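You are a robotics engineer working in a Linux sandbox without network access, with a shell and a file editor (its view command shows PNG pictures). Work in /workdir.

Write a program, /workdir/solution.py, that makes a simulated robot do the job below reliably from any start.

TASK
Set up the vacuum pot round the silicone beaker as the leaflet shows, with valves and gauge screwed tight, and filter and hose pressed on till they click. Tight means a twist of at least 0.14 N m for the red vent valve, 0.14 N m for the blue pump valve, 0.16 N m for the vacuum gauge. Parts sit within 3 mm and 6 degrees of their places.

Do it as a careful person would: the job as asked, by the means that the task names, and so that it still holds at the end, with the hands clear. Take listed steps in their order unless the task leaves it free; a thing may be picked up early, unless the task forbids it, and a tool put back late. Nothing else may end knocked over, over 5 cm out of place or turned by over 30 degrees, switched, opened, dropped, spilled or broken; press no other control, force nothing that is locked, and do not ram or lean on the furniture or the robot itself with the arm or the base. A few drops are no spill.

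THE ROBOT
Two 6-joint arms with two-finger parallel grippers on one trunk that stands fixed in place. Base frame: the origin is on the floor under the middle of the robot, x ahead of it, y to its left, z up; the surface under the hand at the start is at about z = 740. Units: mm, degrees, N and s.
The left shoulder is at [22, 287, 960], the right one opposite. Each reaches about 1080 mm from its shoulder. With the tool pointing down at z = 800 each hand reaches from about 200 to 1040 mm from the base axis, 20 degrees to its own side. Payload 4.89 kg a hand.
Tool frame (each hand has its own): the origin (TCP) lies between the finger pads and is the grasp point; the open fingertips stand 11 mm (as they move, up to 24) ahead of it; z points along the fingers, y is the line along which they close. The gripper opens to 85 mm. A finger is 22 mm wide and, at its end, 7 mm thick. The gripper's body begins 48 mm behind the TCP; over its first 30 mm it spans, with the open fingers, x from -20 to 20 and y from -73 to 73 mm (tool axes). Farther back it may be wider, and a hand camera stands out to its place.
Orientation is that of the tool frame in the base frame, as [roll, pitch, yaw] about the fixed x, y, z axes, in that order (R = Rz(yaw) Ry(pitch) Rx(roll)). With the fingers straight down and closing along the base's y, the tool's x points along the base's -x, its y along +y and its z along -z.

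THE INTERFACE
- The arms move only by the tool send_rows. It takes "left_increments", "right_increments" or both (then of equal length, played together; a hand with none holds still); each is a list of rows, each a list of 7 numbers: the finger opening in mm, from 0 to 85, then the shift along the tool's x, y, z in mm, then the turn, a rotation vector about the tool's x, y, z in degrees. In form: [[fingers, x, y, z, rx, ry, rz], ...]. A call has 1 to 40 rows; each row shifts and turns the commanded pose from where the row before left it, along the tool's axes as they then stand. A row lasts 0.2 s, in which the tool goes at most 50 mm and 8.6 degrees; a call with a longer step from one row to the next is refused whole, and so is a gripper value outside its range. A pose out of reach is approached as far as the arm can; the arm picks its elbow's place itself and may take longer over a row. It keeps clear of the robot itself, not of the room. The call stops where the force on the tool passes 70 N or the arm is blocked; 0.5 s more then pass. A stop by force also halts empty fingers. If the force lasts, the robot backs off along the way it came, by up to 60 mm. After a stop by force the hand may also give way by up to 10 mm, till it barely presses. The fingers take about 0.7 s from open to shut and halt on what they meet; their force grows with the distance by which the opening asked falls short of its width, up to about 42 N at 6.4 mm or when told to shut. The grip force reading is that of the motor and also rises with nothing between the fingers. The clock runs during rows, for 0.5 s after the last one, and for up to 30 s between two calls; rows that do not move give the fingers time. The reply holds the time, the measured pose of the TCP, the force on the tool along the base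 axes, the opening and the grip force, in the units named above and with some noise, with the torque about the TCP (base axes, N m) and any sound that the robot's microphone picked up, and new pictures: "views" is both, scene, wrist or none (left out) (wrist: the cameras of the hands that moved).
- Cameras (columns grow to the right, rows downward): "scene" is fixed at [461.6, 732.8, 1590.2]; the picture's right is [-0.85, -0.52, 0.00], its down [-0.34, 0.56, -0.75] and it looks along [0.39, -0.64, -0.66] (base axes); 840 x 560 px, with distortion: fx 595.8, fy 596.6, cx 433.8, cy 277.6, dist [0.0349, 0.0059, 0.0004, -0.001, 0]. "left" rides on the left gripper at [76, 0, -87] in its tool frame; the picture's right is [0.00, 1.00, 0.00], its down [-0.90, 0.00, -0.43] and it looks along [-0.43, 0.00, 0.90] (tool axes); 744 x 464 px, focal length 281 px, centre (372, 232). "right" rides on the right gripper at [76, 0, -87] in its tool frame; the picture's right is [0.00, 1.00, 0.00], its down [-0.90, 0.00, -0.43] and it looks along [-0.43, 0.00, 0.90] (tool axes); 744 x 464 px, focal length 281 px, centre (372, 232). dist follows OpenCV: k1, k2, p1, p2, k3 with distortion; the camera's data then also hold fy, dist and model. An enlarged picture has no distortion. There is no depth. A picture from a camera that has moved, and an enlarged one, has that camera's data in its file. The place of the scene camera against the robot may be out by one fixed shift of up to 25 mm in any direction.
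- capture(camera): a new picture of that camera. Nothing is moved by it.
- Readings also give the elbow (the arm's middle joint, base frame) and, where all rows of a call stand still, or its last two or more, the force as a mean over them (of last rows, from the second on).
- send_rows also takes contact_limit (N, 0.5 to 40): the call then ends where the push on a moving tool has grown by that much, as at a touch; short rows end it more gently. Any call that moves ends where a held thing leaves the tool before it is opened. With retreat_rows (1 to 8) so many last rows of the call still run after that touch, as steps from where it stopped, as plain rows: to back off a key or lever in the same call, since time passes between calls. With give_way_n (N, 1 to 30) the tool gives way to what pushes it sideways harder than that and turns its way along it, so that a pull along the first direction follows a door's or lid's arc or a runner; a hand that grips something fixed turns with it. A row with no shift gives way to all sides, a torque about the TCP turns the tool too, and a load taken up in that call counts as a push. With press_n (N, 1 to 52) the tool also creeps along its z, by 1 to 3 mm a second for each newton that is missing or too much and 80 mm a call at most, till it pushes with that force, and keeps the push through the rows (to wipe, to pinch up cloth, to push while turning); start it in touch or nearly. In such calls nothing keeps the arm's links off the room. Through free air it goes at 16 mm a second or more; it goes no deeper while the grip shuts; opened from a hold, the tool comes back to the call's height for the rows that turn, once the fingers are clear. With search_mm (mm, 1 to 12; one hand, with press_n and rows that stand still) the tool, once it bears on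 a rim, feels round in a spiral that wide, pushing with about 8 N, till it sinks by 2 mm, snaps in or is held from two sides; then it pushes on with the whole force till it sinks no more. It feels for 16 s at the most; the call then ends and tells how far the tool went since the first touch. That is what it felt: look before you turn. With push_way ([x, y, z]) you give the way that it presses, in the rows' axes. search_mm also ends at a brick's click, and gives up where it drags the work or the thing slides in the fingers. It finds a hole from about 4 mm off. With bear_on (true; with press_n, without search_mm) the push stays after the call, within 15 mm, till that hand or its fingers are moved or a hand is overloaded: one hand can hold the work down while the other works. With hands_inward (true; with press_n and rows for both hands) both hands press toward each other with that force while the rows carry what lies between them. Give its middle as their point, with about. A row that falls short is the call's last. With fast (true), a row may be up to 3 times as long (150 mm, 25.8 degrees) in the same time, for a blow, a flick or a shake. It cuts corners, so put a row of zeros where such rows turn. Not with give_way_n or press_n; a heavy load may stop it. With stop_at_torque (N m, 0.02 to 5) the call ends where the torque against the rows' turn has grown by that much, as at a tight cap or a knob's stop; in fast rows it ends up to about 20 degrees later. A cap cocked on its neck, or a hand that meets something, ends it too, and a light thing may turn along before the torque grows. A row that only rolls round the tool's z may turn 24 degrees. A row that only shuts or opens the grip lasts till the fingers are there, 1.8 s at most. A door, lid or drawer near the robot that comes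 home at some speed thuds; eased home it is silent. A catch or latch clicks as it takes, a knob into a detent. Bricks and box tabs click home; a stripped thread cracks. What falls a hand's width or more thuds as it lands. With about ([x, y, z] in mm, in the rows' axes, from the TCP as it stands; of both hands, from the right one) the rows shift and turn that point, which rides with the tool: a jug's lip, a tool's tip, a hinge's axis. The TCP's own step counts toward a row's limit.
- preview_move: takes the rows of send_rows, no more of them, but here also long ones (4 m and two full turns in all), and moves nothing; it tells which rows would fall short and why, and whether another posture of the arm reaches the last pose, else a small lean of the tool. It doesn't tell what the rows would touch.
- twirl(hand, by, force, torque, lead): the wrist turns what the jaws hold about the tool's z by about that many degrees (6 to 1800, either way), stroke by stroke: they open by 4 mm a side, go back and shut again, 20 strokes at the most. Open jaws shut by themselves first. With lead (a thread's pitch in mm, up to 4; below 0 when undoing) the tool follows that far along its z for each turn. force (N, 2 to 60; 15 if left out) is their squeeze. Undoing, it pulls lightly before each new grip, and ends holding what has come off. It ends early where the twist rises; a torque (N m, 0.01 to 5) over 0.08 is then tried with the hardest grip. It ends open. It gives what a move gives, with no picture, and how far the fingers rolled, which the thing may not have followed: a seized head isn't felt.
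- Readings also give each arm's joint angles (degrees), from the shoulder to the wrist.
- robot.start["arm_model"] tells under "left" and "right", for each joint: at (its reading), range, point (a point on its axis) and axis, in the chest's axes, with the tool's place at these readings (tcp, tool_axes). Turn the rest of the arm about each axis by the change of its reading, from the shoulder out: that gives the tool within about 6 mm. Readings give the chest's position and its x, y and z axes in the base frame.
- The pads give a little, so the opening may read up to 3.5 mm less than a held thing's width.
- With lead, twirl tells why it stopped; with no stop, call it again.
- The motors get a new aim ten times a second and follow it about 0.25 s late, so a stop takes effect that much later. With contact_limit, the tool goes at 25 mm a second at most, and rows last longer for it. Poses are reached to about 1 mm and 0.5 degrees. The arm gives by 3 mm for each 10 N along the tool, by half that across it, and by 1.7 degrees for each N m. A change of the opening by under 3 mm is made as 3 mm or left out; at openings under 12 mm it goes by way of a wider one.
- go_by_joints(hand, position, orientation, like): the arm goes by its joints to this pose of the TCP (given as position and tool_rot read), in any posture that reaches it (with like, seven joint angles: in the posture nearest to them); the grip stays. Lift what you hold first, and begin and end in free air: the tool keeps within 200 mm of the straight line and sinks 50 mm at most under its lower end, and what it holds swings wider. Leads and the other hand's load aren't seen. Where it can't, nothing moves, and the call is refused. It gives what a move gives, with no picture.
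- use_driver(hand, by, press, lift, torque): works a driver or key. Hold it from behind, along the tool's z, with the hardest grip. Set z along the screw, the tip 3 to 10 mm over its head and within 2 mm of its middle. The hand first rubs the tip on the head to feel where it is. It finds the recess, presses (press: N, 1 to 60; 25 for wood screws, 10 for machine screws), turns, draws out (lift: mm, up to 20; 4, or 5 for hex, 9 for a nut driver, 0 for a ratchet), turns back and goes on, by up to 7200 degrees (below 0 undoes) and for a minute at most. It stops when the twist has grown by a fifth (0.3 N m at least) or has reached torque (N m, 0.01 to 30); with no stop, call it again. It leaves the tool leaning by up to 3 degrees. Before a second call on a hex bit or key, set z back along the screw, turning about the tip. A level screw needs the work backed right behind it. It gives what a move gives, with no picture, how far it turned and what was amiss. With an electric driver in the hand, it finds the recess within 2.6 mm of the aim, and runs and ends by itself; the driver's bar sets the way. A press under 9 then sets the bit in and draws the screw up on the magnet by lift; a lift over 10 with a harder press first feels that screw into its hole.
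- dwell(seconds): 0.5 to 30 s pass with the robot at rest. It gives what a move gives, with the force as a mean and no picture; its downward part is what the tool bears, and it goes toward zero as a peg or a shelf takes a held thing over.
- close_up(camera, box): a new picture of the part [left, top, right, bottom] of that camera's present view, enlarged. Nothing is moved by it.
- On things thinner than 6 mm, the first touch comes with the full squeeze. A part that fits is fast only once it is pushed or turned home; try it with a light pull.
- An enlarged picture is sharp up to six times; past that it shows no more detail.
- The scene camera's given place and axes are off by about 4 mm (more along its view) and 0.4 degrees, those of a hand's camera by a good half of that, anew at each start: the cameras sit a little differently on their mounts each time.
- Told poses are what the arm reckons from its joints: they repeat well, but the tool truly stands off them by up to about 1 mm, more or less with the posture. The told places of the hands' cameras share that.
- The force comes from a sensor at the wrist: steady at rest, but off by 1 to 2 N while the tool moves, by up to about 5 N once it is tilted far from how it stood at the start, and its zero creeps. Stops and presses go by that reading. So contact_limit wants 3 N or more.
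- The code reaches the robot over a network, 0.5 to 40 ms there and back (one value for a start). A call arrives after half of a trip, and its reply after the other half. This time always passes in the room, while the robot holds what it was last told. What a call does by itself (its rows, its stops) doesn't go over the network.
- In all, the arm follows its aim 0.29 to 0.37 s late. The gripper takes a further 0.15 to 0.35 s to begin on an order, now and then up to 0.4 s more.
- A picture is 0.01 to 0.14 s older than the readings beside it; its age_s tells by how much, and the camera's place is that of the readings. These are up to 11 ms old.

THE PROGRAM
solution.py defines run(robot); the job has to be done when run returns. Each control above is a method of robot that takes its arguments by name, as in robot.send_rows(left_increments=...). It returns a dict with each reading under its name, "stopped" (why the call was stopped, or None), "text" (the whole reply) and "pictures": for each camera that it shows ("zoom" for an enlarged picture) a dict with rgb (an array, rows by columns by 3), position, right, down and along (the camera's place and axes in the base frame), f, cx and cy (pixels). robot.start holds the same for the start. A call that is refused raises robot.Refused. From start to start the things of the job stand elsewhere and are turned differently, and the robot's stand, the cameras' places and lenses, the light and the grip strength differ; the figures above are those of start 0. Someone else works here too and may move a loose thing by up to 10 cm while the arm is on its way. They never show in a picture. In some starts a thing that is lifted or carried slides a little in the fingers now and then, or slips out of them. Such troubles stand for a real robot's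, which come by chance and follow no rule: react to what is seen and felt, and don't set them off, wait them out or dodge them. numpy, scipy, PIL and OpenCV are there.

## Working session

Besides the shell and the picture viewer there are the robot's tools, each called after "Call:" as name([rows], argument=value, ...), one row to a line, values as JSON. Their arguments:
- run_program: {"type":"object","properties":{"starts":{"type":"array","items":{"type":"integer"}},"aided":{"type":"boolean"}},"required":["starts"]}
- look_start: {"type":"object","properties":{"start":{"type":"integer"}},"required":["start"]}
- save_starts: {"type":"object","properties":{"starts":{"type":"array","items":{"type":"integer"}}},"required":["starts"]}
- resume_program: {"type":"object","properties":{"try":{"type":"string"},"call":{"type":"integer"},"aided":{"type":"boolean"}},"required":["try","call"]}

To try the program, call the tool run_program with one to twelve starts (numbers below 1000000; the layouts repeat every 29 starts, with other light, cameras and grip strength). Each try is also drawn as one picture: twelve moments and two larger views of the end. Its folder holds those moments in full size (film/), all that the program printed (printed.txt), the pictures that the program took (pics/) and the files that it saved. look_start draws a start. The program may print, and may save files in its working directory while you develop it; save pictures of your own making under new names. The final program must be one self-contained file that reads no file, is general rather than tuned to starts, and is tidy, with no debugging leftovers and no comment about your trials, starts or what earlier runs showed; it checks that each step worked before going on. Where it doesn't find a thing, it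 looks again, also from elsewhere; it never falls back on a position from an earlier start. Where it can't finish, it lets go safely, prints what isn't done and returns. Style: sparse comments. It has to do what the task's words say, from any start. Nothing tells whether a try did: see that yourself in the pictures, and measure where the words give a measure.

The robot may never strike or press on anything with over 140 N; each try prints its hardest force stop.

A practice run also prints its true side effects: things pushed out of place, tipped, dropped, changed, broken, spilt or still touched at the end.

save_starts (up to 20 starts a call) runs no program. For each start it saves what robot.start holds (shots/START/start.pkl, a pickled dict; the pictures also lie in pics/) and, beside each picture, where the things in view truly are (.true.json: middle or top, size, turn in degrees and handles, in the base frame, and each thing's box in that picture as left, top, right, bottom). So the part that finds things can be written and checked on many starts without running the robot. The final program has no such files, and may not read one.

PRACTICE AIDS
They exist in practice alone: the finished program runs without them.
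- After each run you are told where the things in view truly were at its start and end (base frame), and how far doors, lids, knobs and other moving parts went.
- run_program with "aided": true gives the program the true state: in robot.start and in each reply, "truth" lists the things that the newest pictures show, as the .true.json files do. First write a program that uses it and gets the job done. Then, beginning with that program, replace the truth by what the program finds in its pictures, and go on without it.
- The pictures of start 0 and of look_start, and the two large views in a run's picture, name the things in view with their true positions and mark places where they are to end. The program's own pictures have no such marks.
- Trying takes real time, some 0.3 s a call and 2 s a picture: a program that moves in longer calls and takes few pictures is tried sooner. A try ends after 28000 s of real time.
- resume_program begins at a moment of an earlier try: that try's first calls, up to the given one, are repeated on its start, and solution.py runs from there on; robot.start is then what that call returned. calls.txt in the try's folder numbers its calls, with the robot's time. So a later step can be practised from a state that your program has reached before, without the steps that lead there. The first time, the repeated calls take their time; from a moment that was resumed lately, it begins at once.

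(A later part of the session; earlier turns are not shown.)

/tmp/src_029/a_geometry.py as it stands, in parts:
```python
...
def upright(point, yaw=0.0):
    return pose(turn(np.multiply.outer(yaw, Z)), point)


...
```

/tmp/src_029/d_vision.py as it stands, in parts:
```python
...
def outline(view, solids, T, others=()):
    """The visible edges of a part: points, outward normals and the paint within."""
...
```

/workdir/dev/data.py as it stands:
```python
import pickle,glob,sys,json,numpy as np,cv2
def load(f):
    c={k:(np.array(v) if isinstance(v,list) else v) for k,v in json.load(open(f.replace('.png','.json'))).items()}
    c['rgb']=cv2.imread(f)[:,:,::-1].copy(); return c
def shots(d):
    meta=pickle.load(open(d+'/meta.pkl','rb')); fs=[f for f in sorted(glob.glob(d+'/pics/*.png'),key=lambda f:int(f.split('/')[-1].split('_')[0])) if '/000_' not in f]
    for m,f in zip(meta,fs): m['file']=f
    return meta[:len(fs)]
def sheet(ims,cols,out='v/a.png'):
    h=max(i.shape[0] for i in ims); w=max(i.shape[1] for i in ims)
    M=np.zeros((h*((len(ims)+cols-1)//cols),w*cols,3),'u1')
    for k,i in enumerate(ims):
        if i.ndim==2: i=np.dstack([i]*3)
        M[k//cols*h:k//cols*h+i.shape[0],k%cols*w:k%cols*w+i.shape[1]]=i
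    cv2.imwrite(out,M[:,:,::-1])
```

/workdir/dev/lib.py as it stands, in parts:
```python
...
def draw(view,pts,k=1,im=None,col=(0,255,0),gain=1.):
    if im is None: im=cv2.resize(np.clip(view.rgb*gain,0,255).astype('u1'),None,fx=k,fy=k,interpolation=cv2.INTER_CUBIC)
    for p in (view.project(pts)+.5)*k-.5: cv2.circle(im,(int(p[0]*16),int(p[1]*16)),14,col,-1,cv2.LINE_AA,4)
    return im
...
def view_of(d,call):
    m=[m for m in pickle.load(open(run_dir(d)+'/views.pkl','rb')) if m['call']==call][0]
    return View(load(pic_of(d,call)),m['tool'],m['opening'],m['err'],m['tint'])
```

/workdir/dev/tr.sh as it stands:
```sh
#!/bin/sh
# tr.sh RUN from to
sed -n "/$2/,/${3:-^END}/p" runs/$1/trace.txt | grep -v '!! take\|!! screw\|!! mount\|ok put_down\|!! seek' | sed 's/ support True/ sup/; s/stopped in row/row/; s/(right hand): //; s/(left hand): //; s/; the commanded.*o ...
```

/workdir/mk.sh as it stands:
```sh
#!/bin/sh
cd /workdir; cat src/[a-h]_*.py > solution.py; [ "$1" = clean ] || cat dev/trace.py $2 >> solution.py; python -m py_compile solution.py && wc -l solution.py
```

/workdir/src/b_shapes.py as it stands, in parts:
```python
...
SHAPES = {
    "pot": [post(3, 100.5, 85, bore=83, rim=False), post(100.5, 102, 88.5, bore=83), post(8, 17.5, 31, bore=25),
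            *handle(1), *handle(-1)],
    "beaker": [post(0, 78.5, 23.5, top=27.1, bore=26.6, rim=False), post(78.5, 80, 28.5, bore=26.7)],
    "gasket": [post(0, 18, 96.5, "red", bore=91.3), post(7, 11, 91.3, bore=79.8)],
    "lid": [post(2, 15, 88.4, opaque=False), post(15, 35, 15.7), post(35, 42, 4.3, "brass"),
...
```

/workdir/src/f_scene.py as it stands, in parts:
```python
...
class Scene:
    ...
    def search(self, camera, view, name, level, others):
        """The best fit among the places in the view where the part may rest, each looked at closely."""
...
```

```bash
cd /workdir && cat runs/034_start96/trace.txt | cut -c1-170; sed -n '18,70p' runs/034_start96/rows.txt | sed 's/  */ /g' | cut -c1-190
```

```text
[345 0] DONE beaker cpu 1
[345 0] DONE gasket cpu 1
[345 0] DONE lid cpu 1
[345 0] DONE red valve cpu 1
[345 0] DONE blue valve cpu 1
[345 0] PLAN gauge  right 1.2 w 46.6 62 pick lean 15 tw -120 hi place lean 15 tw -120 hi yaw 0
[348 736]   locate 0.59 0.60 by [-0.1  0.1  0.4] gauge [ 715.6 -134.6  878. ] yaw 0 tilt 0.0 TRUE [716.0, -134.0] 878.0 y-67.0 t0
[352 744]   took 0.63 shown 0.68 [ 0.7  0.3 -1.8] 1.5 w 46.4 gauge [ 715.5 -134.7  878. ] yaw 0 tilt 0.0 TRUE [717.0, -135.0] 907.0 y-67.0 t0 F [ 0.  -1.3 -1.2]
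[355 752]   held 0.69 [-0.5  0.1  0.3] 0.6  gauge [ 775.2   32.8 1088.4] yaw -0 tilt 0.0 TRUE [776.0, 33.0] 1088.0 y-67.0 t0
[355 752]   support True 0.61 0.32 by [ 0.5 -1.2 -1.6] seat [ 774.9   31.9 1017.9] lid [774.9  31.9 982.9] yaw -91 tilt 0.0 TRUE [775.0, 33.0] 984.0 y-91.0 t0
[359 758]   held 0.72 [-0.2  0.3  0.2] 0.3  gauge [ 775.6   32.3 1035.3] yaw -0 tilt 0.0 TRUE [776.0, 33.0] 1035.0 y-67.0 t0
[359 758]   support True 0.50 0.00 by [0.  0.4 0.2] seat [ 775.    32.2 1018.1] lid [775.   32.2 983.1] yaw -91 tilt 0.0 TRUE [775.0, 33.0] 984.0 y-91.0 t0
[361 762]   lower [ 3.5 -1.9  9. ] F [0.  0.5 1.8]
[363 767]   lower [-0.3 -0.3  5.5] F [0.4 0.1 1.7]
[366 771] STROKE gauge left 31 lean 0 tw 120 hi
[374 790]   support True 0.51 0.40 by [0.9 0.5 0.6] seat [ 775.9   32.7 1018.7] lid [775.9  32.7 983.7] yaw -90 tilt 0.0 TRUE [775.0, 32.0] 984.0 y-91.0 t0
[374 790]   inspect 0.51 0.40 0.65 0.65 off [ 0.  -0.1  5.5] gauge [ 775.9   32.7 1024.2] yaw 1 tilt 0.0 TRUE [775.0, 32.0] 1023.0 y-67.0 t0
[379 809]   stroke True False zero 0.02 twist 0.01 F [-1.3  0.4  0. ] w 46.4 z 5.5
[385 829]   stroke True False zero 0.00 twist 0.01 F [-0.1 -0.4 -2.7] w 46.8 z 4.6
[391 849]   stroke True False zero 0.02 twist 0.00 F [-0.4 -0.1 -2.5] w 46.4 z 3.7
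[397 869]   stroke True False zero 0.01 twist 0.02 F [-0.7  0.  -0.3] w 46.4 z 2.8
[402 881]     > left ['stopped in row 15 (left hand): the torque grew by the amount asked; the commanded pose is now the measured one'] F [0.  0.  0.1] w 46.8
[407 886]   stroke False True zero 0.01 twist 0.23 F [ 0.1 -1.  -0.6] w 46.8 z 1.9
[410 890] DONE gauge cpu 10
[412 894] END
367 r 13 g62 [-494.7 -9.7 -265.1 10.4 9.9 -28.2] | [ 599.2 -519.8 1201.3] [179.5 -24.9 90.1] F [-0.3 -1.6 0.4] T [0.17, -0.02, 0.02] w 62.4 0.0
368 r 2 g62 [0. 0. 0. 0. 0. 0.] | [ 599.4 -519.8 1201.5] [179.7 -24.8 90. ] F [-0.2 -1.2 0. ] T [0.18, -0.03, 0.02] w 62.4 0.1
369 l 19 g62 [ -25.1 -389.5 141.6 -31.1 -25.3 141.4] | [ 774.6 32.2 1094.7] [-179.9 -0.1 124. ] F [ 0.3 -0.7 -0.3] T [0.07, 0.05, 0.01] w 62.4 0.1
370 l 2 g62 [0. 0. 0. 0. 0. 0.] | [ 774.8 32.3 1094.7] [-179.9 0. 124. ] F [ 0.4 -0.3 -0.1] T [0.02, 0.06, 0.01] w 62.4 0.0
372 l 22 g62 [ -0.1 -0.1 -0.3 -0.1 -0.2 -176. ] | [ 775.1 32.5 1095.2] [-180. -0.2 -59.8] F [ 0.5 -0.3 0.1] T [0.03, 0.06, 0.02] w 62.4 0.0
373 l 2 g62 [0. 0. 0. 0. 0. 0.] | [ 775.3 32.5 1095.5] [180. -0.2 -59.9] F [ 0.5 -0.8 0.1] T [0.11, 0.05, 0.02] w 62.4 0.0
375 l 12 g62 [ 0.2 -0.6 28.7 -0. -0.2 0.1] | [ 775.8 33. 1065.7] [180. 0.3 -59.9] F [ 0. -0.5 0.6] T [0.05, 0.01, 0.03] w 62.4 0.1
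376 l 1 g0 [0. 0. 0. 0. 0. 0.] | [ 775.6 32.8 1065.9] [179.9 0.3 -59.9] F [ 0.2 -0.5 1. ] T [0.04, 0.03, 0.02] w 46.4 32.8
377 l 2 g0 [0. 0. 0. 0. 0. 0.] | [ 775.6 32.8 1065.9] [179.9 0.3 -59.9] F [ 0.5 -0.5 0.5] T [0.04, 0.07, 0.02] w 46.4 32.5
378 l 30 g0 [ 0. -0. 0.9 0. 0. 240. ] | [ 775.9 32.6 1065.4] [179.8 -0.2 60.1] F [-1.4 0.2 0.3] T [-0.03, -0.06, 0.04] w 46.4 33.0
379 l 2 g0 [0. 0. 0. 0. 0. 0.] | [ 776. 32.6 1065.4] [179.7 -0.1 60. ] F [-1.3 0.4 0. ] T [0.0, -0.01, 0.03] w 46.4 32.7
380 l 1 g62 [0. 0. 0. 0. 0. 0.] | [ 776.3 32.5 1066.5] [-179.8 -0.4 60. ] F [-0.2 -0.5 -0.1] T [0.07, -0.02, -0.01] w 62.4 0.1
381 l 16 g62 [ -0. 0. 0. 0. 0. -240.] | [ 776.1 32.5 1066.5] [-179.8 0.3 -60. ] F [ 0.2 -0.7 0. ] T [0.09, 0.0, 0.02] w 62.4 0.1
382 l 1 g0 [0. 0. 0. 0. 0. 0.] | [ 776.8 33. 1066.7] [-179.7 0.3 -59.8] F [ 3.6 0.3 -0.1] T [0.06, 0.07, 0.0] w 46.8 32.8
383 l 2 g0 [0. 0. 0. 0. 0. 0.] | [ 776.8 33. 1066.7] [-179.7 0.3 -59.8] F [3.7 0.3 0. ] T [0.06, 0.1, 0.0] w 46.8 33.0
384 l 30 g0 [ 0. -0. 0.9 0. 0. 240. ] | [ 776.4 32.7 1065.7] [179.8 -0.3 60. ] F [-0.2 -0.1 -2.8] T [0.07, 0.02, 0.02] w 46.8 32.4
385 l 2 g0 [0. 0. 0. 0. 0. 0.] | [ 776.5 32.7 1065.7] [179.8 -0.3 60. ] F [-0.1 -0.4 -2.7] T [0.08, 0.04, 0.01] w 46.8 32.3
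386 l 1 g62 [0. 0. 0. 0. 0. 0.] | [ 775.6 32.3 1066.8] [179.8 -0.3 60. ] F [ 0. -0.4 0.3] T [0.04, 0.01, 0.0] w 61.6 0.1
387 l 16 g62 [ -0. 0. 0. 0. 0. -240.] | [ 776.1 32.2 1066.1] [-179.7 0.2 -60.2] F [ 0.3 -0.9 0. ] T [0.13, 0.03, 0.01] w 61.6 0.0
388 l 1 g0 [0. 0. 0. 0. 0. 0.] | [ 776.2 32.3 1066.3] [-179.7 0.2 -60.1] F [ 0.3 -0.7 0. ] T [0.09, 0.05, 0.02] w 46.4 32.7
389 l 2 g0 [0. 0. 0. 0. 0. 0.] | [ 776.2 32.3 1066.3] [-179.7 0.2 -60.1] F [ 0.4 -0.7 0. ] T [0.09, 0.06, 0.02] w 46.4 32.1
390 l 30 g0 [ 0. -0. 0.9 0. 0. 240. ] | [ 776.2 32.7 1065.4] [180. -0.2 60.1] F [-0.6 -0.4 -2. ] T [0.07, 0.03, 0.01] w 46.4 32.4
391 l 2 g0 [0. 0. 0. 0. 0. 0.] | [ 776.3 32.7 1065.4] [180. -0.2 60.1] F [-0.4 -0.1 -2.5] T [0.02, 0.02, 0.02] w 46.4 32.7
392 l 1 g62 [0. 0. 0. 0. 0. 0.] | [ 776.1 32.8 1066.4] [180. -0.2 60.1] F [ 0.5 -0.6 0. ] T [0.07, 0.05, 0.03] w 62.4 0.1
393 l 16 g62 [ -0. 0. 0. 0. 0. -240.] | [ 776.1 32.9 1066.5] [-180. 0.3 -60.1] F [ 0.3 -0.7 -0.2] T [0.09, 0.04, 0.01] w 62.4 0.0
394 l 1 g0 [0. 0. 0. 0. 0. 0.] | [ 776.3 33. 1066.7] [-179.9 0.3 -60.1] F [ 0.3 -0.6 0.2] T [0.1, 0.02, 0.0] w 46.4 32.3
395 l 2 g0 [0. 0. 0. 0. 0. 0.] | [ 776.3 33. 1066.7] [-179.9 0.3 -60.1] F [ 0.3 -0.7 0.2] T [0.11, 0.03, 0.01] w 46.4 32.4
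396 l 30 g0 [ 0. -0. 0.9 0. 0. 240. ] | [ 776.3 32.7 1066.1] [179.8 -0.2 60.1] F [-0.5 0.3 -0.3] T [-0.03, -0.19, 0.06] w 46.4 32.5
397 l 2 g0 [0. 0. 0. 0. 0. 0.] | [ 776.4 32.7 1066.1] [179.9 -0.1 60.1] F [-0.7 0. -0.3] T [-0.04, -0.24, 0.03] w 46.4 32.4
398 l 1 g62 [0. 0. 0. 0. 0. 0.] | [ 776.1 32.8 1066.8] [179.9 -0.1 60.1] F [ 0.6 -0.7 -0.7] T [0.08, 0.09, 0.0] w 62.4 0.0
399 l 16 g62 [ -0. 0. 0. 0. 0. -240.] | [ 776.1 32.9 1066.3] [-179.7 0.3 -60.1] F [ 0.3 -0.8 -0.4] T [0.12, 0.03, 0.01] w 62.4 0.0
400 l 1 g0 [0. 0. 0. 0. 0. 0.] | [ 776.2 32.9 1066.5] [-179.7 0.3 -60. ] F [ 0.2 -1.1 -0.3] T [0.15, 0.01, 0.01] w 46.8 32.6
401 l 2 g0 [0. 0. 0. 0. 0. 0.] | [ 776.2 32.9 1066.5] [-179.7 0.3 -60. ] F [ 0.2 -0.9 -0.4] T [0.13, 0.01, 0.01] w 46.8 32.9
402 l 30 g0 [ 0. -0. 0.9 0. 0. 240. ] | [ 776.9 32.6 1066.1] [-179.5 0.2 -162.9] F [0. 0. 0.1] T [0.07, -0.03, -0.15] w 46.8 32.4
403 l 2 g0 [0. 0. 0. 0. 0. 0.] | [ 776.8 32.6 1066.1] [-179.5 0.2 -162.2] F [-0.2 -0.9 0.1] T [0.1, -0.03, -0.14] w 46.8 32.8
404 l 1 g0 [ 0. -0.1 0. 0. 0. 5. ] | [ 776.9 32.6 1066.1] [-179.5 0.3 -166.9] F [ 0.4 -0.8 -0.2] T [0.08, 0.04, 0.19] w 46.8 32.4
405 l 2 g0 [0. 0. 0. 0. 0. 0.] | [ 776.9 32.6 1066.1] [-179.5 0.3 -166.9] F [ 0.5 -0.9 -0.2] T [0.09, 0.04, 0.19] w 46.8 33.0
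406 l 1 g0 [ 0. -0. 0. 0. 0. 2.4] | [ 776.9 32.6 1066.1] [-179.5 0.3 -169.1] F [ 0. -1.1 -0.3] T [0.14, -0.01, 0.24] w 46.8 32.6
407 l 2 g0 [0. 0. 0. 0. 0. 0.] | [ 776.9 32.6 1066.1] [-179.5 0.3 -169.1] F [ 0.1 -1. -0.6] T [0.12, -0.01, 0.24] w 46.8 32.9
408 l 1 g62 [0. 0. 0. 0. 0. 0.] | [ 776.8 32.6 1066.1] [-179.5 0.3 -169.6] F [ 0.2 -0.7 -0.4] T [0.08, 0.03, 0.02] w 61.6 0.1
409 l 3 g62 [ 0. 0. -30. 0. 0. -0.] | [ 775.5 33. 1096.2] [-179.5 0.3 -169.6] F [ 0.5 -0.5 -0.6] T [0.06, 0.05, 0.01] w 62.0 0.2
410 l 2 g62 [0. 0. 0. 0. 0. 0.] | [ 775.5 33. 1096.2] [-179.5 0.3 -169.6] F [ 0.5 -0.5 -0.5] T [0.05, 0.06, 0.01] w 62.0 0.0
411 l 12 g62 [-186.7 424.4 -167.2 16.4 24.9 -77.2] | [ 600.5 519.9 1200.6] [179.9 -25. -89.9] F [-0.2 -1.1 -1.2] T [0.07, -0.06, 0.0] w 62.0 0.0
412 l 2 g62 [0. 0. 0. 0. 0. 0.] | [ 600.4 519.7 1200.7] [179.9 -24.9 -90. ] F [ 0. -1.1 -1. ] T [0.08, -0.04, -0.01] w 62.0 0.1
```

```bash
cd /workdir && cat > solution.py <<'EOF'
import numpy as np
def run(robot):
    def go(row,n=40):
        a=robot.send_rows(left_increments=[[85,0,0,0,0,0,0]]*3)
        robot.send_rows(left_increments=[[85]+row]*n)
        b=robot.send_rows(left_increments=[[85,0,0,0,0,0,0]]*3)
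        print(row,np.round(np.subtract(b['left_position'],a['left_position']),1),np.round((np.subtract(b['left_tool_rot'],a['left_tool_rot'])+180)%360-180,1))
    for z in (0.04,0.06,0.14,0.26,0.44,1.04,-2.06):
        go([0,0,z,0,0,0])
    for z in (0.04,0.06,0.14,0.26,0.44,-1.04):
        go([0,0,0,0,0,z])
    go([0,0,0.04,0,0,2]); go([0,0,0.14,0,0,-2]); go([0,0,0.3,0,0,2]); go([0,0,0.6,0,0,-2])
    go([0.04,0,1,0,0,0]); go([0,0,-1,0.04,0,0]); go([0.14,0,1,0,0,0]); go([0,0,-1,0.14,0,0])
EOF
```

```text
(no output)
```

Call:
run_program(starts=[0], aided=true)

```text
start 0: the program ran to its end; ended at 236 s after 63 calls; force stops 0; side effects: none; picture: runs/035_start0/film.png
truly, at the start (base frame, mm): vacuum pot middle [787.0, 30.0, 929.0], turned -92.0 degrees; silicone beaker middle [633.0, 115.0, 918.0], turned 71.0 degrees; rubber gasket middle [940.0, 270.0, 887.0], turned -90.0 degrees; acrylic lid middle [712.0, 385.0, 899.0], turned -22.0 degrees; red vent valve middle [940.0, -144.0, 891.0], turned 129.0 degrees; blue pump valve middle [616.0, -77.0, 891.0], turned -62.0 degrees; vacuum gauge middle [893.0, -247.0, 897.0], turned 138.0 degrees; air filter middle [719.0, -233.0, 887.0], turned 106.0 degrees; blue hose coupler middle [766.0, -227.0, 886.0], turned 166.0 degrees; gauge block middle [855.0, -170.0, 885.0], turned -90.0 degrees
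truly, at the end (base frame, mm): vacuum pot middle [787.0, 30.0, 929.0], turned -92.0 degrees; silicone beaker middle [633.0, 115.0, 918.0], turned 71.0 degrees; rubber gasket middle [940.0, 270.0, 887.0], turned -90.0 degrees; acrylic lid middle [712.0, 385.0, 899.0], turned -22.0 degrees; red vent valve middle [940.0, -144.0, 891.0], turned 129.0 degrees; blue pump valve middle [616.0, -77.0, 891.0], turned -62.0 degrees; vacuum gauge middle [893.0, -247.0, 897.0], turned 138.0 degrees; air filter middle [719.0, -233.0, 887.0], turned 106.0 degrees; blue hose coupler middle [766.0, -227.0, 886.0], turned 166.0 degrees; gauge block middle [855.0, -170.0, 885.0], turned -90.0 degrees
[0, 0, 0.04, 0, 0, 0] [0. 0. 0.] [0. 0. 0.]
[0, 0, 0.06, 0, 0, 0] [-0.1 -0.1 -4. ] [0. 0. 0.]
[0, 0, 0.14, 0, 0, 0] [ 0.1  0.  -3.8] [0. 0. 0.]
[0, 0, 0.26, 0, 0, 0] [  0.3  -0.1 -12. ] [0. 0. 0.]
[0, 0, 0.44, 0, 0, 0] [  0.    0.  -16.2] [0. 0. 0.]
[0, 0, 1.04, 0, 0, 0] [  0.2  -0.1 -40.1] [0. 0. 0.]
[0, 0, -2.06, 0, 0, 0] [-0.6  0.1 84.5] [0. 0. 0.]
[0, 0, 0, 0, 0, 0.04] [0.1 0.  0. ] [ 0.   0.  -1.5]
[0, 0, 0, 0, 0, 0.06] [0.1 0.  0. ] [ 0.   0.  -2.5]
[0, 0, 0, 0, 0, 0.14] [0. 0. 0.] [ 0.   0.  -5.5]
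[0, 0, 0, 0, 0, 0.26] [0.1 0.  0.1] [  0.1   0.  -10.2]
[0, 0, 0, 0, 0, 0.44] [0. 0. 0.] [  0.    0.  -17.9]
[0, 0, 0, 0, 0, -1.04] [0.1 0.  0.1] [ 0.   0.1 41.8]
[0, 0, 0.04, 0, 0, 2] [ 0.1  0.  -0.4] [ -0.2   0.  -80.3]
[0, 0, 0.14, 0, 0, -2] [-0.1 -0.1 -3.6] [-0.1  0.  80.1]
[0, 0, 0.3, 0, 0, 2] [  0.    0.1 -12.4] [  0.2  -0.1 -79.8]
[0, 0, 0.6, 0, 0, -2] [  0.    0.4 -23.6] [ 0.  -0.1 79.6]
[0.04, 0, 1, 0, 0, 0] [  0.1  -0.3 -40.8] [0. 0. 0.]
[0, 0, -1, 0.04, 0, 0] [-0.3  0.4 40.2] [1.6 0.3 0. ]
[0.14, 0, 1, 0, 0, 0] [ -4.1  -1.6 -40. ] [ 0.  -0.1  0. ]
[0, 0, -1, 0.14, 0, 0] [-0.1  3.2 39.8] [ 5.3 -0.3  0.1]
```

```bash
cd /workdir && for d in runs/0[1-3]*; do [ -f $d/trace.txt ] || continue; n=$(grep -c "took" $d/trace.txt); s=$(grep -B3 -A1 "left the tool" $d/trace.txt | grep -v "^--" | grep "left the tool\|took\|!!" | sed 's/shown.* w [0-9.]* //; s/TRUE.*//; s/\[[ 0-9.-]*\] yaw.*//; s/(.* hand): the held thing//; s/F \[.*//' | tr '\n' ' ' | sed 's/  */ /g' | cut -c1-260); echo "$(basename $d) takes $n $s"; done
```

```text
026_start87 takes 9 
026_start88 takes 9 
026_start89 takes 9 
026_start92 takes 9 
027_start87 takes 5 [110 148] > left ['stopped in row 4 left the tool; the commanded pose is now the measured one'] [110 148] !! take the lid has left the fingers [161 246] took 0.78 w 26.8 red valve [162 248] > right ['stopped in row 5 left the tool; the commanded pose is now th
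027_start88 takes 6 
028_start88 takes 13 
028_start89 takes 4 
029_start88 takes 12 
029_start89 takes 6 
029_start92 takes 16 [482 1059] took 0.63 coupler [483 1069] > right ['heard: thud', 'stopped in row 32 left the tool; the commanded pose is now the measured one'] [483 1069] !! put_on the right arm stopped: stopped in row 32 left the tool; the commanded pose is now the measured o
029_start94 takes 13 
030_start101 takes 10 [58 72] > left ['stopped in row 4 left the tool; the commanded pose is now the measured one'] [58 72] !! take the beaker has left the fingers 
030_start90 takes 6 
030_start92 takes 20 [329 735] took 0.76 filter [330 739] > right ['stopped in row 18 left the tool; the commanded pose is now the measured one'] [330 739] !! put_down the right arm stopped: stopped in row 18 left the tool; the commanded pose is now the measured one [330 739] !! p
030_start94 takes 9 [64 76] > right ['stopped in row 4 left the tool; the commanded pose is now the measured one'] [64 76] !! take the beaker has left the fingers 
031_start100 takes 7 
031_start87 takes 9 [152 243] !! put_on the red valve has moved [159 255] > right ['stopped in row 4 left the tool; the commanded pose is now the measured one'] [159 255] !! take the red valve has left the fingers 
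031_start90 takes 9 
031_start92 takes 8 
031_start96 takes 9 
031_start97 takes 8 
032_start87 takes 2 [103 140] !! put_on the gasket doesn't sit right [112 161] > right ['stopped in row 4 left the tool; the commanded pose is now the measured one'] [112 161] !! take the gasket has left the fingers 
032_start96 takes 13 
034_start96 takes 1 
```

```bash
cd /workdir && dev/tr.sh 032_start96 "PLAN beaker" "PLAN lid" | head -60; grep -h "inspect.*beaker\|inspect.*gasket" runs/03[01]*/trace.txt | cut -c1-150
```

```text
[45 48] PLAN beaker left 1.4 w 55 72 pick lean 15 tw 90 hi place lean 15 tw 90 hi yaw 0
[50 63] locate 0.66 0.66 by [-0. -0.1 3.2] beaker [ 641.2 -236.9 880.5] yaw 0 TRUE [641, -236] 878.0 y56 t0
[54 70] took 0.69 shown 0.68 [-0.3 0.1 0.9] 0.3 w 56.6 beaker [ 640.7 -237.1 880.4] yaw 0 TRUE [640, -236] 907.0 y56 t0 F [ 0.1 -0.2 -1.4]
[57 79] held 0.64 [ 0.6 -0.4 -0.3] 0.1 beaker [ 777.5 30. 1009.8] yaw -0 tilt 0.1 TRUE [777, 31] 1007.0 y56 t0
[57 79] sup 0.62 by [ 0. 0. -1.6] seat [776.7 29.9 885.1] pot [776.7 29.9 877.1] yaw 89 TRUE [775, 30] 878.0 y-90 t0
[61 87] held 0.68 [ 0.8 -0. -0.5] 0.1 beaker [776.8 29.2 903.5] yaw -0 tilt 0.1 TRUE [776, 30] 901.0 y56 t0
[61 87] sup 0.43 by [-0.7 -0.1 0.6] seat [776.1 29.7 885.7] pot [776.1 29.7 877.7] yaw 90 TRUE [775, 30] 878.0 y-90 t0
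 [0.4 0.4 2.5]
[70 99] sup 0.61 by [ 0.2 0.1 -0. ] seat [776.3 29.8 885.6] pot [776.3 29.8 877.6] yaw 89 TRUE [775, 30] 878.0 y-90 t0
[70 99] !! inspect the beaker doesn't sit right
[70 99] !! put_on the beaker doesn't sit right
[70 99] PLAN beaker left 1.0 w 55 72 pick lean 0 tw 90 hi place lean 6 tw 98 hi yaw 0
[73 105] locate 0.61 0.61 by [-0.7 -1.2 1.1] beaker [776.1 33.5 887.6] yaw -0 tilt 6.3 TRUE [776, 30] 886.0 y56 t0
[77 114] took 0.50 shown 0.62 [10.1 -0.6 0.4] 6.6 w 56.6 beaker [774.5 36.1 887.6] yaw -0 tilt 6.3 TRUE [774, 31] 915.0 y56 t0 F [ 0.7 -0.1 -0.8]
[80 117] held 0.55 [ 0.5 -0.7 0.1] 0.4 SLID beaker [ 777.2 29.5 1010.2] yaw 0 tilt 0.2 TRUE [777, 24] 1005.0 y56 t6
[80 117] sup 0.59 by [ 0.4 0.5 -3.4] seat [776.7 30.4 885.2] pot [776.7 30.4 877.2] yaw 89 TRUE [775, 30] 878.0 y-90 t0
[84 125] held 0.62 [ 0.7 0.4 -0.1] 0.2 beaker [777.6 30.1 903.6] yaw -0 tilt 0.2 TRUE [777, 25] 898.0 y56 t6
[84 125] sup 0.43 by [-0.4 0. 0.5] seat [776.3 30.4 885.7] pot [776.3 30.4 877.7] yaw 90 TRUE [775, 30] 878.0 y-90 t0
 [ 0.3 -0.3 13.3] [ 0.4 -2.3 13.9] [ 0.6 1.6 13.5] [ 2.4 -0.1 14. ] [-1.6 -0.2 13.9] [ 2.6 -2.4 14.3] [-2. -2.1 14.5] [-0. -4.9 14.4] [ 2.5 1.9 13.5] [-1.3 2.4 12.7] [ 0.3 4.7 10.8] [ 2.4 -4.7 14.4] [-1.6 -4.5 14.8] [ 3. 3.9 13.2] [-1.7 3.9 2.5]
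[121 176] sup 0.63 by [ 0.2 -0.4 -0.2] seat [776.5 30. 885.4] pot [776.5 30. 877.4] yaw 89 TRUE [775, 30] 878.0 y-90 t0
[121 176] inspect 0.63 0.52 0.58 off [-0.4 -0.8 0.9] beaker [776.1 29.2 886.3] yaw -0 TRUE [775, 29] 886.0 y56 t0
[121 176] DONE beaker cpu 41
[121 176] PLAN gasket left 0.9 w 18 36 pick lean 0 tw -45 hi place lean 0 tw -45 hi yaw 0
[124 184] locate 0.52 0.52 by [ 0.9 -0.8 -4.6] gasket [938.3 277.5 877.8] yaw 0 TRUE [935, 277] 878.0 y-87 t0
[128 193] took 0.52 shown 0.56 [-0.1 0.2 -0.1] 0.6 w 16.8 gasket [941.3 276.4 877.8] yaw 0 TRUE [938, 276] 907.0 y-89 t0 F [ 0.5 0. -1.1]
[131 204] held 0.62 [-0.6 0.1 -0. ] 0.1 gasket [ 776. 29.8 1042.1] yaw 0 tilt 0.2 TRUE [774, 29] 1042.0 y-89 t0
[131 204] sup 0.60 by [ 2.3 -1.2 0.1] seat [778.8 28.8 972.6] pot [778.8 28.8 877.6] yaw 92 TRUE [775, 30] 878.0 y-90 t0
[135 209] held 0.62 [-0.2 0.3 0.4] 0.2 gasket [779.3 28.3 989. ] yaw 0 tilt 0.2 TRUE [777, 28] 989.0 y-89 t0
[135 209] sup 0.58 by [ 0.7 0.3 -0.5] seat [779.5 29.1 972.1] pot [779.5 29.1 877.1] yaw 93 TRUE [775, 30] 878.0 y-90 t0
 [-0.7 0.4 1.1]
[144 223] sup 0.63 by [ 1.2 -0.4 -2.5] seat [780.7 28.7 969.6] pot [780.7 28.7 874.6] yaw 90 TRUE [775, 30] 878.0 y-90 t0
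[144 223] inspect 0.63 0.58 0.57 off [-1.2 0.2 1.8] gasket [779.5 28.9 971.4] yaw -3 TRUE [777, 29] 973.0 y-89 t0
[144 223] DONE gasket cpu 50
[144 223] PLAN lid left 1.1 w 31.4 50 pick lean 0 tw 116 hi place lean 0 tw -90 hi yaw -90
[92 138]   inspect 0.55 0.60 0.64 off [ 0.2 -0.   0.5] beaker [724.6  80.4 885.5] yaw -0 tilt 0.0 TRUE [725.0, 79.0] 886.0 y-10.0 t0
[115 190]   inspect 0.64 0.61 0.62 off [-0.6  0.5  1.1] gasket [725.8  80.9 971.6] yaw 0 tilt 0.0 TRUE [726.0, 81.0] 973.0 y-90.0 t0
[88 112]   inspect 0.64 0.64 0.66 off [0.1 0.6 1. ] beaker [735.1   8.6 887.1] yaw -1 tilt 0.0 TRUE [735.0, 8.0] 886.0 y-173.0 t0
[113 167]   inspect 0.62 0.60 0.61 off [ 0.3 -0.9  1.7] gasket [736.5   9.1 971.4] yaw -0 tilt 0.0 TRUE [736.0, 8.0] 973.0 y-86.0 t0
[68 100]   inspect 0.63 0.64 0.66 off [-0.4  0.9  0.8] beaker [654.5  31.3 886.4] yaw -0 tilt 0.0 TRUE [654.0, 31.0] 886.0 y138.0 t0
[93 159]   inspect 0.62 0.71 0.71 off [-0.7  0.2  1.7] gasket [656.4  29.5 972.6] yaw -0 tilt 0.0 TRUE [656.0, 30.0] 973.0 y102.0 t0
[94 129]   inspect 0.59 0.70 0.72 off [-0.2  1.3  0.7] beaker [650.5  29.4 886.6] yaw -1 tilt 0.0 TRUE [651.0, 29.0] 886.0 y-86.0 t0
[119 187]   inspect 0.60 0.65 0.65 off [-3.1 -0.2  0.7] gasket [649.4  26.4 972.3] yaw 1 tilt 0.0 TRUE [649.0, 27.0] 973.0 y-89.0 t0
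[75 94]   inspect 0.66 0.59 0.61 off [0.1 1.1 0.7] beaker [724.1  62.5 886. ] yaw -0 tilt 0.0 TRUE [724.0, 62.0] 886.0 y-165.0 t0
[98 144]   inspect 0.59 0.65 0.65 off [0.3 0.4 0.4] gasket [726.   61.8 971.9] yaw -0 tilt 0.0 TRUE [725.0, 61.0] 973.0 y-83.0 t0
[83 96]   inspect 0.60 0.70 0.66 off [-0.2  1.1  0.3] beaker [787.3  30.3 886. ] yaw 0 tilt 0.0 TRUE [788.0, 30.0] 886.0 y71.0 t0
[106 141]   inspect 0.72 0.69 0.66 off [-1.3 -1.   1.9] gasket [787.5  32.9 971.4] yaw 1 tilt 0.0 TRUE [786.0, 31.0] 973.0 y-90.0 t0
[80 98]   inspect 0.64 0.64 0.66 off [0.8 0.8 0.9] beaker [735.9   8.9 886.8] yaw 0 tilt 0.0 TRUE [736.0, 9.0] 886.0 y-173.0 t0
[107 155]   inspect 0.56 0.60 0.60 off [-0.4 -2.7  1.9] gasket [735.6   7.5 971.4] yaw 1 tilt 0.0 TRUE [735.0, 7.0] 973.0 y-86.0 t0
[71 90]   inspect 0.60 0.64 0.67 off [-0.2 -0.6  0.9] beaker [654.7  29.7 886.4] yaw -1 tilt 0.0 TRUE [655.0, 29.0] 886.0 y136.0 t0
[96 144]   inspect 0.65 0.70 0.71 off [0.7 0.1 1.3] gasket [656.5  28.5 972.4] yaw -0 tilt 0.0 TRUE [656.0, 29.0] 973.0 y104.0 t0
[68 96]   inspect 0.63 0.58 0.62 off [-0.9  0.2 -0. ] beaker [774.3  29.6 885.5] yaw 0 tilt 0.0 TRUE [774.0, 30.0] 886.0 y56.0 t0
[95 156]   inspect 0.60 0.57 0.57 off [-0.7  1.2  0.5] gasket [778.   28.1 972.4] yaw -1 tilt 0.0 TRUE [776.0, 29.0] 973.0 y-87.0 t0
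[79 92]   inspect 0.62 0.69 0.71 off [0.1 0.  0.6] beaker [687.2 171.4 887.3] yaw 16 tilt 0.0 TRUE [687.0, 171.0] 886.0 y168.0 t0
[104 143]   inspect 0.60 0.67 0.67 off [-0.4 -0.4  1.4] gasket [686.1 170.2 971.9] yaw -1 tilt 0.0 TRUE [686.0, 170.0] 973.0 y-87.0 t0
```

```bash
cd /workdir && ./mk.sh && cat dev/lib.py dev/pics.py dev/t_held.py
```

```text
1873 solution.py
import sys,glob,time; sys.path.insert(0,'/workdir/dev')
from data import *
for f in sorted(glob.glob('/workdir/src/[a-h]_*.py')): exec(compile(open(f).read(),f,'exec'))
np.set_printoptions(precision=2, suppress=True, linewidth=200)
NAMES={'pot':'vacuum pot','beaker':'silicone beaker','gasket':'rubber gasket','lid':'acrylic lid','red valve':'red vent valve','blue valve':'blue pump valve','gauge':'vacuum gauge','filter':'air filter','coupler':'blue hose coupler'}
def tint_of(m):
    im=load(m['file'])['rgb'].astype('f4'); return np.median(chroma(im[20:240,260:500]).reshape(-1,2),0)
def mkview(m,tint,shift=np.eye(4)): return View(load(m['file']),m['T'],m['w'],shift,tint)
def draw(view,pts,k=1,im=None,col=(0,255,0),gain=1.):
    if im is None: im=cv2.resize(np.clip(view.rgb*gain,0,255).astype('u1'),None,fx=k,fy=k,interpolation=cv2.INTER_CUBIC)
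    for p in (view.project(pts)+.5)*k-.5: cv2.circle(im,(int(p[0]*16),int(p[1]*16)),14,col,-1,cv2.LINE_AA,4)
    return im
def run_views(d):
    ms=shots(d); err={}; tint={}
    for m in ms:
        if m['label']=='fingers' and m['arm'] not in err: err[m['arm']]=mount_error_of(mkview(m,np.zeros(2)))[0]
        if m['label'][0] in 'LR' and m['arm'] not in tint: tint[m['arm']]=tint_of(m)
    for m in ms: m['view']=mkview(m,tint[m['arm']],err[m['arm']])
    return ms
def crop(view,P,half,size=400,gain=1.,pts=None):
    c=view.project(P); k=size/(2*half*view.focal/view.depth(P))
    M=np.array([[k,0,size/2-k*c[0]],[0,k,size/2-k*c[1]]])
    im=cv2.warpAffine(np.clip(view.rgb*gain,0,255).astype('u1'),M,(size,size),flags=cv2.INTER_CUBIC)
    if pts is not None:
        for p in view.project(pts)*k+M[:,2]: cv2.circle(im,(int(p[0]*16),int(p[1]*16)),16,(0,255,0),-1,cv2.LINE_AA,4)
    return im
def survey_views(d):
    ms=shots(d); err={}; tint={}; V={}
    for m in ms:
        if m['label']=='fingers': err[m['arm']]=mount_error_of(mkview(m,np.zeros(2)))[0]
        if m['label'] in('L1','R1'): tint[m['arm']]=tint_of(m)
    for m in ms:
        if m['label'][0] in 'LR':
            v=V[m['label']]=mkview(m,tint[m['arm']],err[m['arm']]); c=load(m['file']); k=744/232
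            big=cv2.resize(c['rgb'],(int(744*k),int(464*k)),interpolation=cv2.INTER_CUBIC)
            for t in ms:
                if t['label']=='tile'+m['label']:
                    z=load(t['file']); x0,y0=[int(round(b*k)) for b in t['box'][:2]]; big[y0:y0+464,x0:x0+744]=z['rgb']
            v.big=big; v.pic=c; v.args=(m['T'],m['w'],err[m['arm']],tint[m['arm']])
    return V,ms[-1]['truth']
def fake_zoom(v,P,half):
    k=744/232; u=v.project(P)+.5; h=half*v.focal/v.depth(P); x0,y0=(max(0,int((q-h)*k)) for q in u); x1,y1=(int((q+h)*k) for q in u)
    c=dict(v.pic); c.update(rgb=v.big[y0:y1,x0:x1],f=c['f']*k,cx=c['cx']*k-x0,cy=c['cy']*k-y0); return View(c,*v.args)

def mount_error_of(view):
    fit = best(fit_edges([view], pad_edges, shifted(view.tool, start), view.eye + start, [5, 5, 5, 0.3, 0.3, 0.3]) for start in 2.5 * np.array(list(product((-1, 1), repeat=3))))
    return np.linalg.inv(fit.pose) @ view.tool, fit.score
class FakeCam:
    def __init__(s,v): s.v=v; s.n=0
    def look(s,points=None):
        if points is None: return s.v
        s.n+=1; v=s.v; k=744/232; p=(v.project(points)+.5).clip(0,[744,464]); x0,y0=((p.min(0)-8).clip(0)*k).astype(int); x1,y1=((p.max(0)+8)*k).astype(int)
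        c=dict(v.pic); c.update(rgb=v.big[y0:y1,x0:x1],f=c['f']*k,cx=c['cx']*k-x0,cy=c['cy']*k-y0); return View(c,*v.args)
def run_dir(s): return sorted(glob.glob('/workdir/runs/*_start%s'%s))[-1] if '_' not in str(s) else glob.glob('/workdir/runs/%s*'%s)[0]
def pic_of(d,call):
    cs=[m['call'] for m in pickle.load(open(run_dir(d)+'/views.pkl','rb'))]
    return sorted(glob.glob(run_dir(d)+'/pics/*_zoom.png'),key=lambda f:int(f.split('/')[-1].split('_')[0]))[cs.index(call)]
def view_of(d,call):
    m=[m for m in pickle.load(open(run_dir(d)+'/views.pkl','rb')) if m['call']==call][0]
    return View(load(pic_of(d,call)),m['tool'],m['opening'],m['err'],m['tint'])
from lib import *
ims=[]; d=None
for a in sys.argv[2:]:
    if ':' in a: d,a=a.split(':')
    im=load(pic_of(d,int(a)))['rgb']; cv2.putText(im,f'{d}:{a}',(5,20),0,.7,(255,255,0),2); ims.append(im)
c=int(sys.argv[1]); k=min(1,1500/744/c); sheet([cv2.resize(i,None,fx=k,fy=k,interpolation=cv2.INTER_AREA) for i in ims],c)
import sys,re; sys.path.insert(0,'/workdir/dev')
from lib import *
def cases(runs):
    out=[]
    for d in runs:
        calls=[m['call'] for m in pickle.load(open(run_dir(d)+'/views.pkl','rb'))]; cur=None
        for l in open(run_dir(d)+'/trace.txt'):
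            m=re.search(r'^\[(\d+) .*?(took|held) .*?(beaker|gasket|lid|red valve|blue valve|gauge|filter|coupler) \[([^\]]*)\] yaw (\S+) tilt (\S+) TRUE \[(\S+), (\S+)\] (\S+) y(\S+) t(\d+)',l)
            if not m: continue
            c=int(m[1]); name=m[3]; p=np.array(m[4].split(),float); yaw,tilt=float(m[5]),float(m[6]); tr=np.array([m[7],m[8],m[9]],float)
            if m[2]=='took':
                c=max(x for x in calls if x<=c); w=float(re.search(r' w (\S+)',l)[1])
                if tilt<45: Ts=[upright(p,yaw)]
                else: Ts=[lying(p-heading(yaw)*height_of(name)/2,yaw)@upright(0*Z,r) for r in ((90,-90) if name=='coupler' else (0,))]
                cur=dict(d=d,name=name,call=c,Ts=Ts,w=w,views=[]); out.append(cur)
            elif cur and cur['name']==name: cur['views'].append((c,tr,int(m[11])))
    return out
class A: pass
def held_for(name,v,w):
    a=A(); a.pose=v.tool; return Held(name,a,Hold(0,0,w,0),None,None)
def err(name,T,tr):
    m=middle_of(name,T)
    if name=='coupler': m=m+5.5*T[:3,0]
    return np.r_[m[:2]-tr[:2],T[2,3]-tr[2] if stands(T) else np.nan]
if __name__=='__main__':
  np.set_printoptions(precision=1)
  for c in cases(['029_start88','029_start89','029_start92','029_start94']):
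    name=c['name']
    if name not in sys.argv[1].replace('_',' '): continue
    v0=view_of(c['d'],c['call']); T=best(fit_resting([v0],name,T,shift=1,rise=.1) for T in c['Ts']).pose
    f0=held_for(name,v0,c['w']).fit(v0,T); prior=np.linalg.inv(v0.tool)@T; shown=np.linalg.inv(v0.tool)@f0.pose
    for call,tr,tilt in c['views'][:2]:
        v=view_of(c['d'],call); h=held_for(name,v,c['w'])
        P=v.tool@prior; still=fit_solids([v],SHAPES[name],v.tool@shown,[.25,.25,.25,.3,.3,.3]); f=h.fit(v,v.tool@shown)
        D=f.pose@np.linalg.inv(shown)@prior
        print(c['d'][-2:],call,name[:6],'ang %2.0f'%min(90,angle_between(v.eye-middle_of(name,P),P[:3,2])),'s0 %.2f'%f0.score,'prior err',err(name,P,tr),'t%d'%tilt,'still %.2f free %.2f'%(still.score,f.score),'err',err(name,D,tr),'rot %.1f'%angle_between(D[:3,2],P[:3,2]))
```

```bash
cd /workdir && cat > dev/t_pot.py <<'EOF'
from lib import *
d='032_start96'; ims=[]
for call,G in ((70,None),(131,[774,29,1042]),(135,[777,28,989]),(144,[777,29,973])):
    v=view_of(d,call); T=upright(np.array([775,30,878.]),90)
    oth=[(SHAPES['beaker'],upright(np.array([775,29,886.])))]+([(SHAPES['gasket'],upright(np.array(G,float)))] if G else [])
    ims.append(draw(v,outline(v,SHAPES['pot'],T,oth)[0],1))
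sheet(ims,2)
EOF
rm -f v/a.png; python dev/t_pot.py
```

```text
(no output)
```

View /workdir/v/a.png

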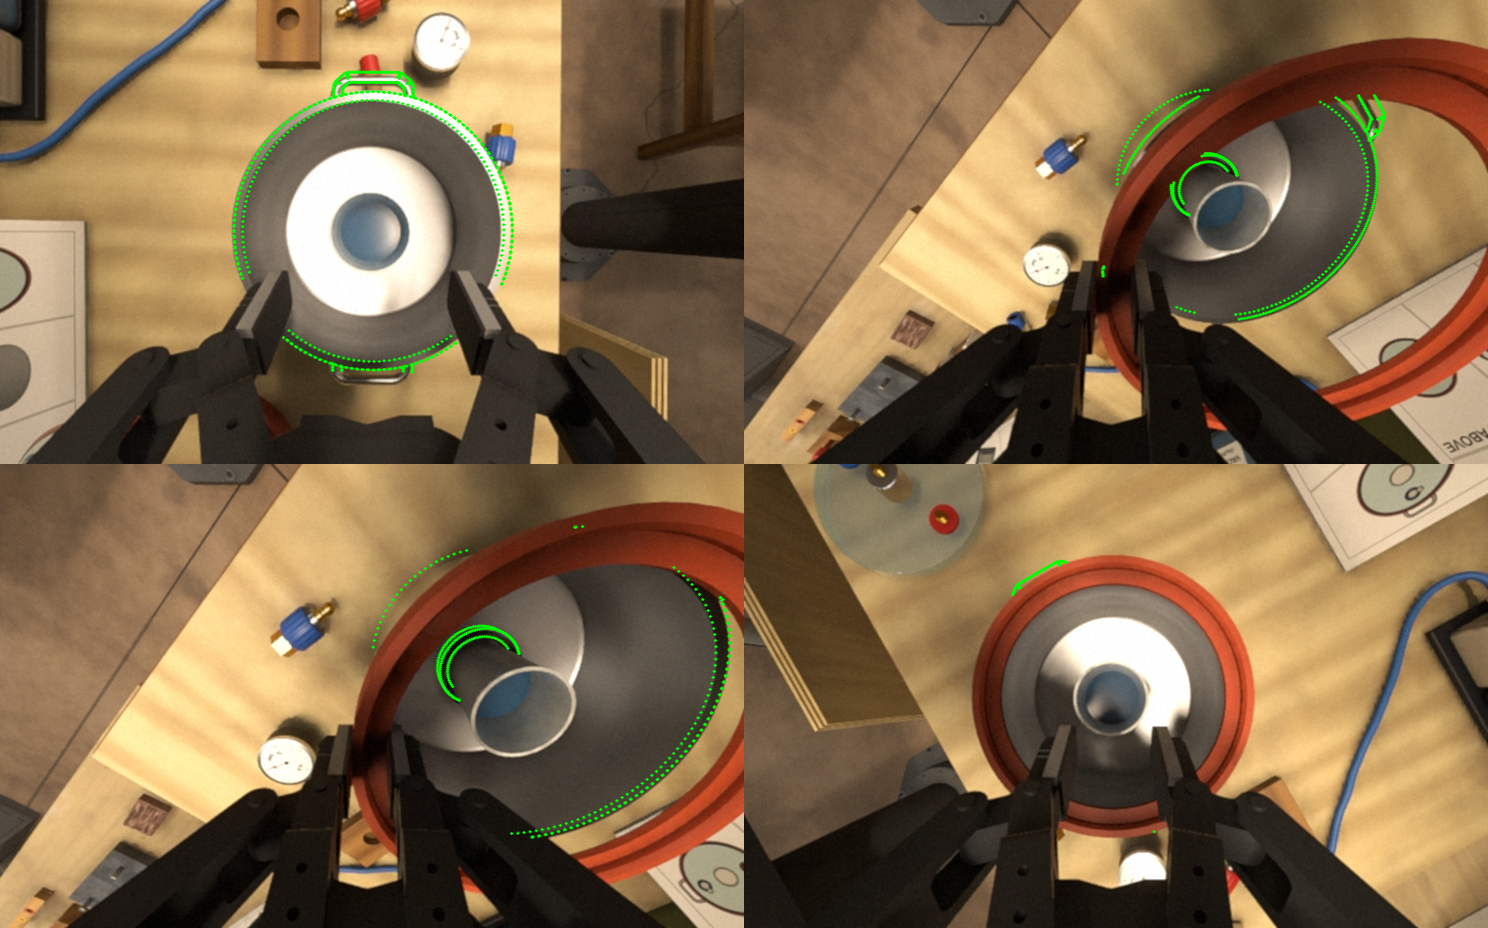

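```bash
cd /workdir && cat > dev/t_off.py <<'EOF'
import re,glob,sys,numpy as np
for d in sorted(sum((glob.glob('/workdir/runs/%s*/trace.txt'%a) for a in sys.argv[1:]),[])):
    pot=None; out=[]; cur={}
    for l in open(d):
        m=re.search(r' (pot|gasket|lid) \[[^\]]*\] yaw \S+ tilt \S+ TRUE \[(\S+), (\S+)\] (\S+) y(\S+)',l)
        if m: cur[m[1]]=np.array([m[2],m[3],m[5]],float)
        m=re.search(r'DONE (gasket|lid|red|blue|gauge|filter|coupler)',l)
        if m and 'pot' in cur:
            k='gasket' if m[1]=='gasket' else 'lid'
            if k in cur: e=cur[k]-cur['pot']; out.append('%s %d,%d%s'%(m[1][:3],e[0],e[1],'' if k=='gasket' else ',%d°'%((e[2]+90)%180-90)))
    print(d.split('/')[-2],' | '.join(out))
EOF
python dev/t_off.py 029 030 031 032
```

```text
029_start88 gas 0,-1 | lid 0,-1,1° | red -1,-1,2° | blu 0,-1,2° | gau 0,-2,2° | fil 0,-2,2°
029_start89 gas 1,0 | lid 1,1,-2° | red 0,2,-2°
029_start92 gas 1,0 | lid 1,1,1° | red 2,1,0° | blu 1,0,0° | gau 2,0,0° | fil 2,0,0°
029_start94 gas 0,0 | lid 0,0,-2° | red 1,1,-2° | blu 2,1,-2° | gau 2,0,-2° | fil 2,0,-2°
030_start101 gas 1,1 | lid 1,1,0° | red 1,2,0° | blu 1,2,0° | gau 1,1,0° | fil 1,1,0° | cou 1,1,0°
030_start90 gas 1,0 | lid 2,-1,1° | red 1,-1,1°
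030_start92 gas 1,0 | lid 1,-1,1° | red 1,-1,1° | blu 0,0,1° | gau 0,-1,1° | fil 0,-1,1°
030_start94 gas -2,-1 | lid -2,0,0° | red -2,0,0° | blu -2,1,0° | gau -1,0,0° | fil -1,0,0° | cou -1,0,0°
031_start100 gas 1,0 | lid 1,1,0° | red 2,1,0° | blu 2,2,0° | gau 2,2,0°
031_start87 gas -1,1 | lid -1,1,0° | red 0,1,0° | blu -1,3,0° | gau 0,2,-1°
031_start90 gas 0,-1 | lid 0,-2,1° | red 0,-2,1° | blu 1,-1,1° | gau 1,-2,1°
031_start92 gas 1,-1 | lid 0,0,-1° | red 0,0,-1° | blu 0,0,-1° | gau 0,-2,-1°
031_start96 gas 1,-1 | lid 2,0,1° | red 2,0,1° | blu 3,0,1° | gau 4,0,0°
031_start97 gas -1,-1 | lid -1,-1,1° | red -1,-1,1° | blu -2,0,1° | gau -1,0,0°
032_start87 
032_start96 gas 2,-1 | lid 2,0,1° | red 2,1,0° | blu 0,3,-1° | gau 0,2,-2° | fil 0,2,-2° | cou 0,2,-2°
```

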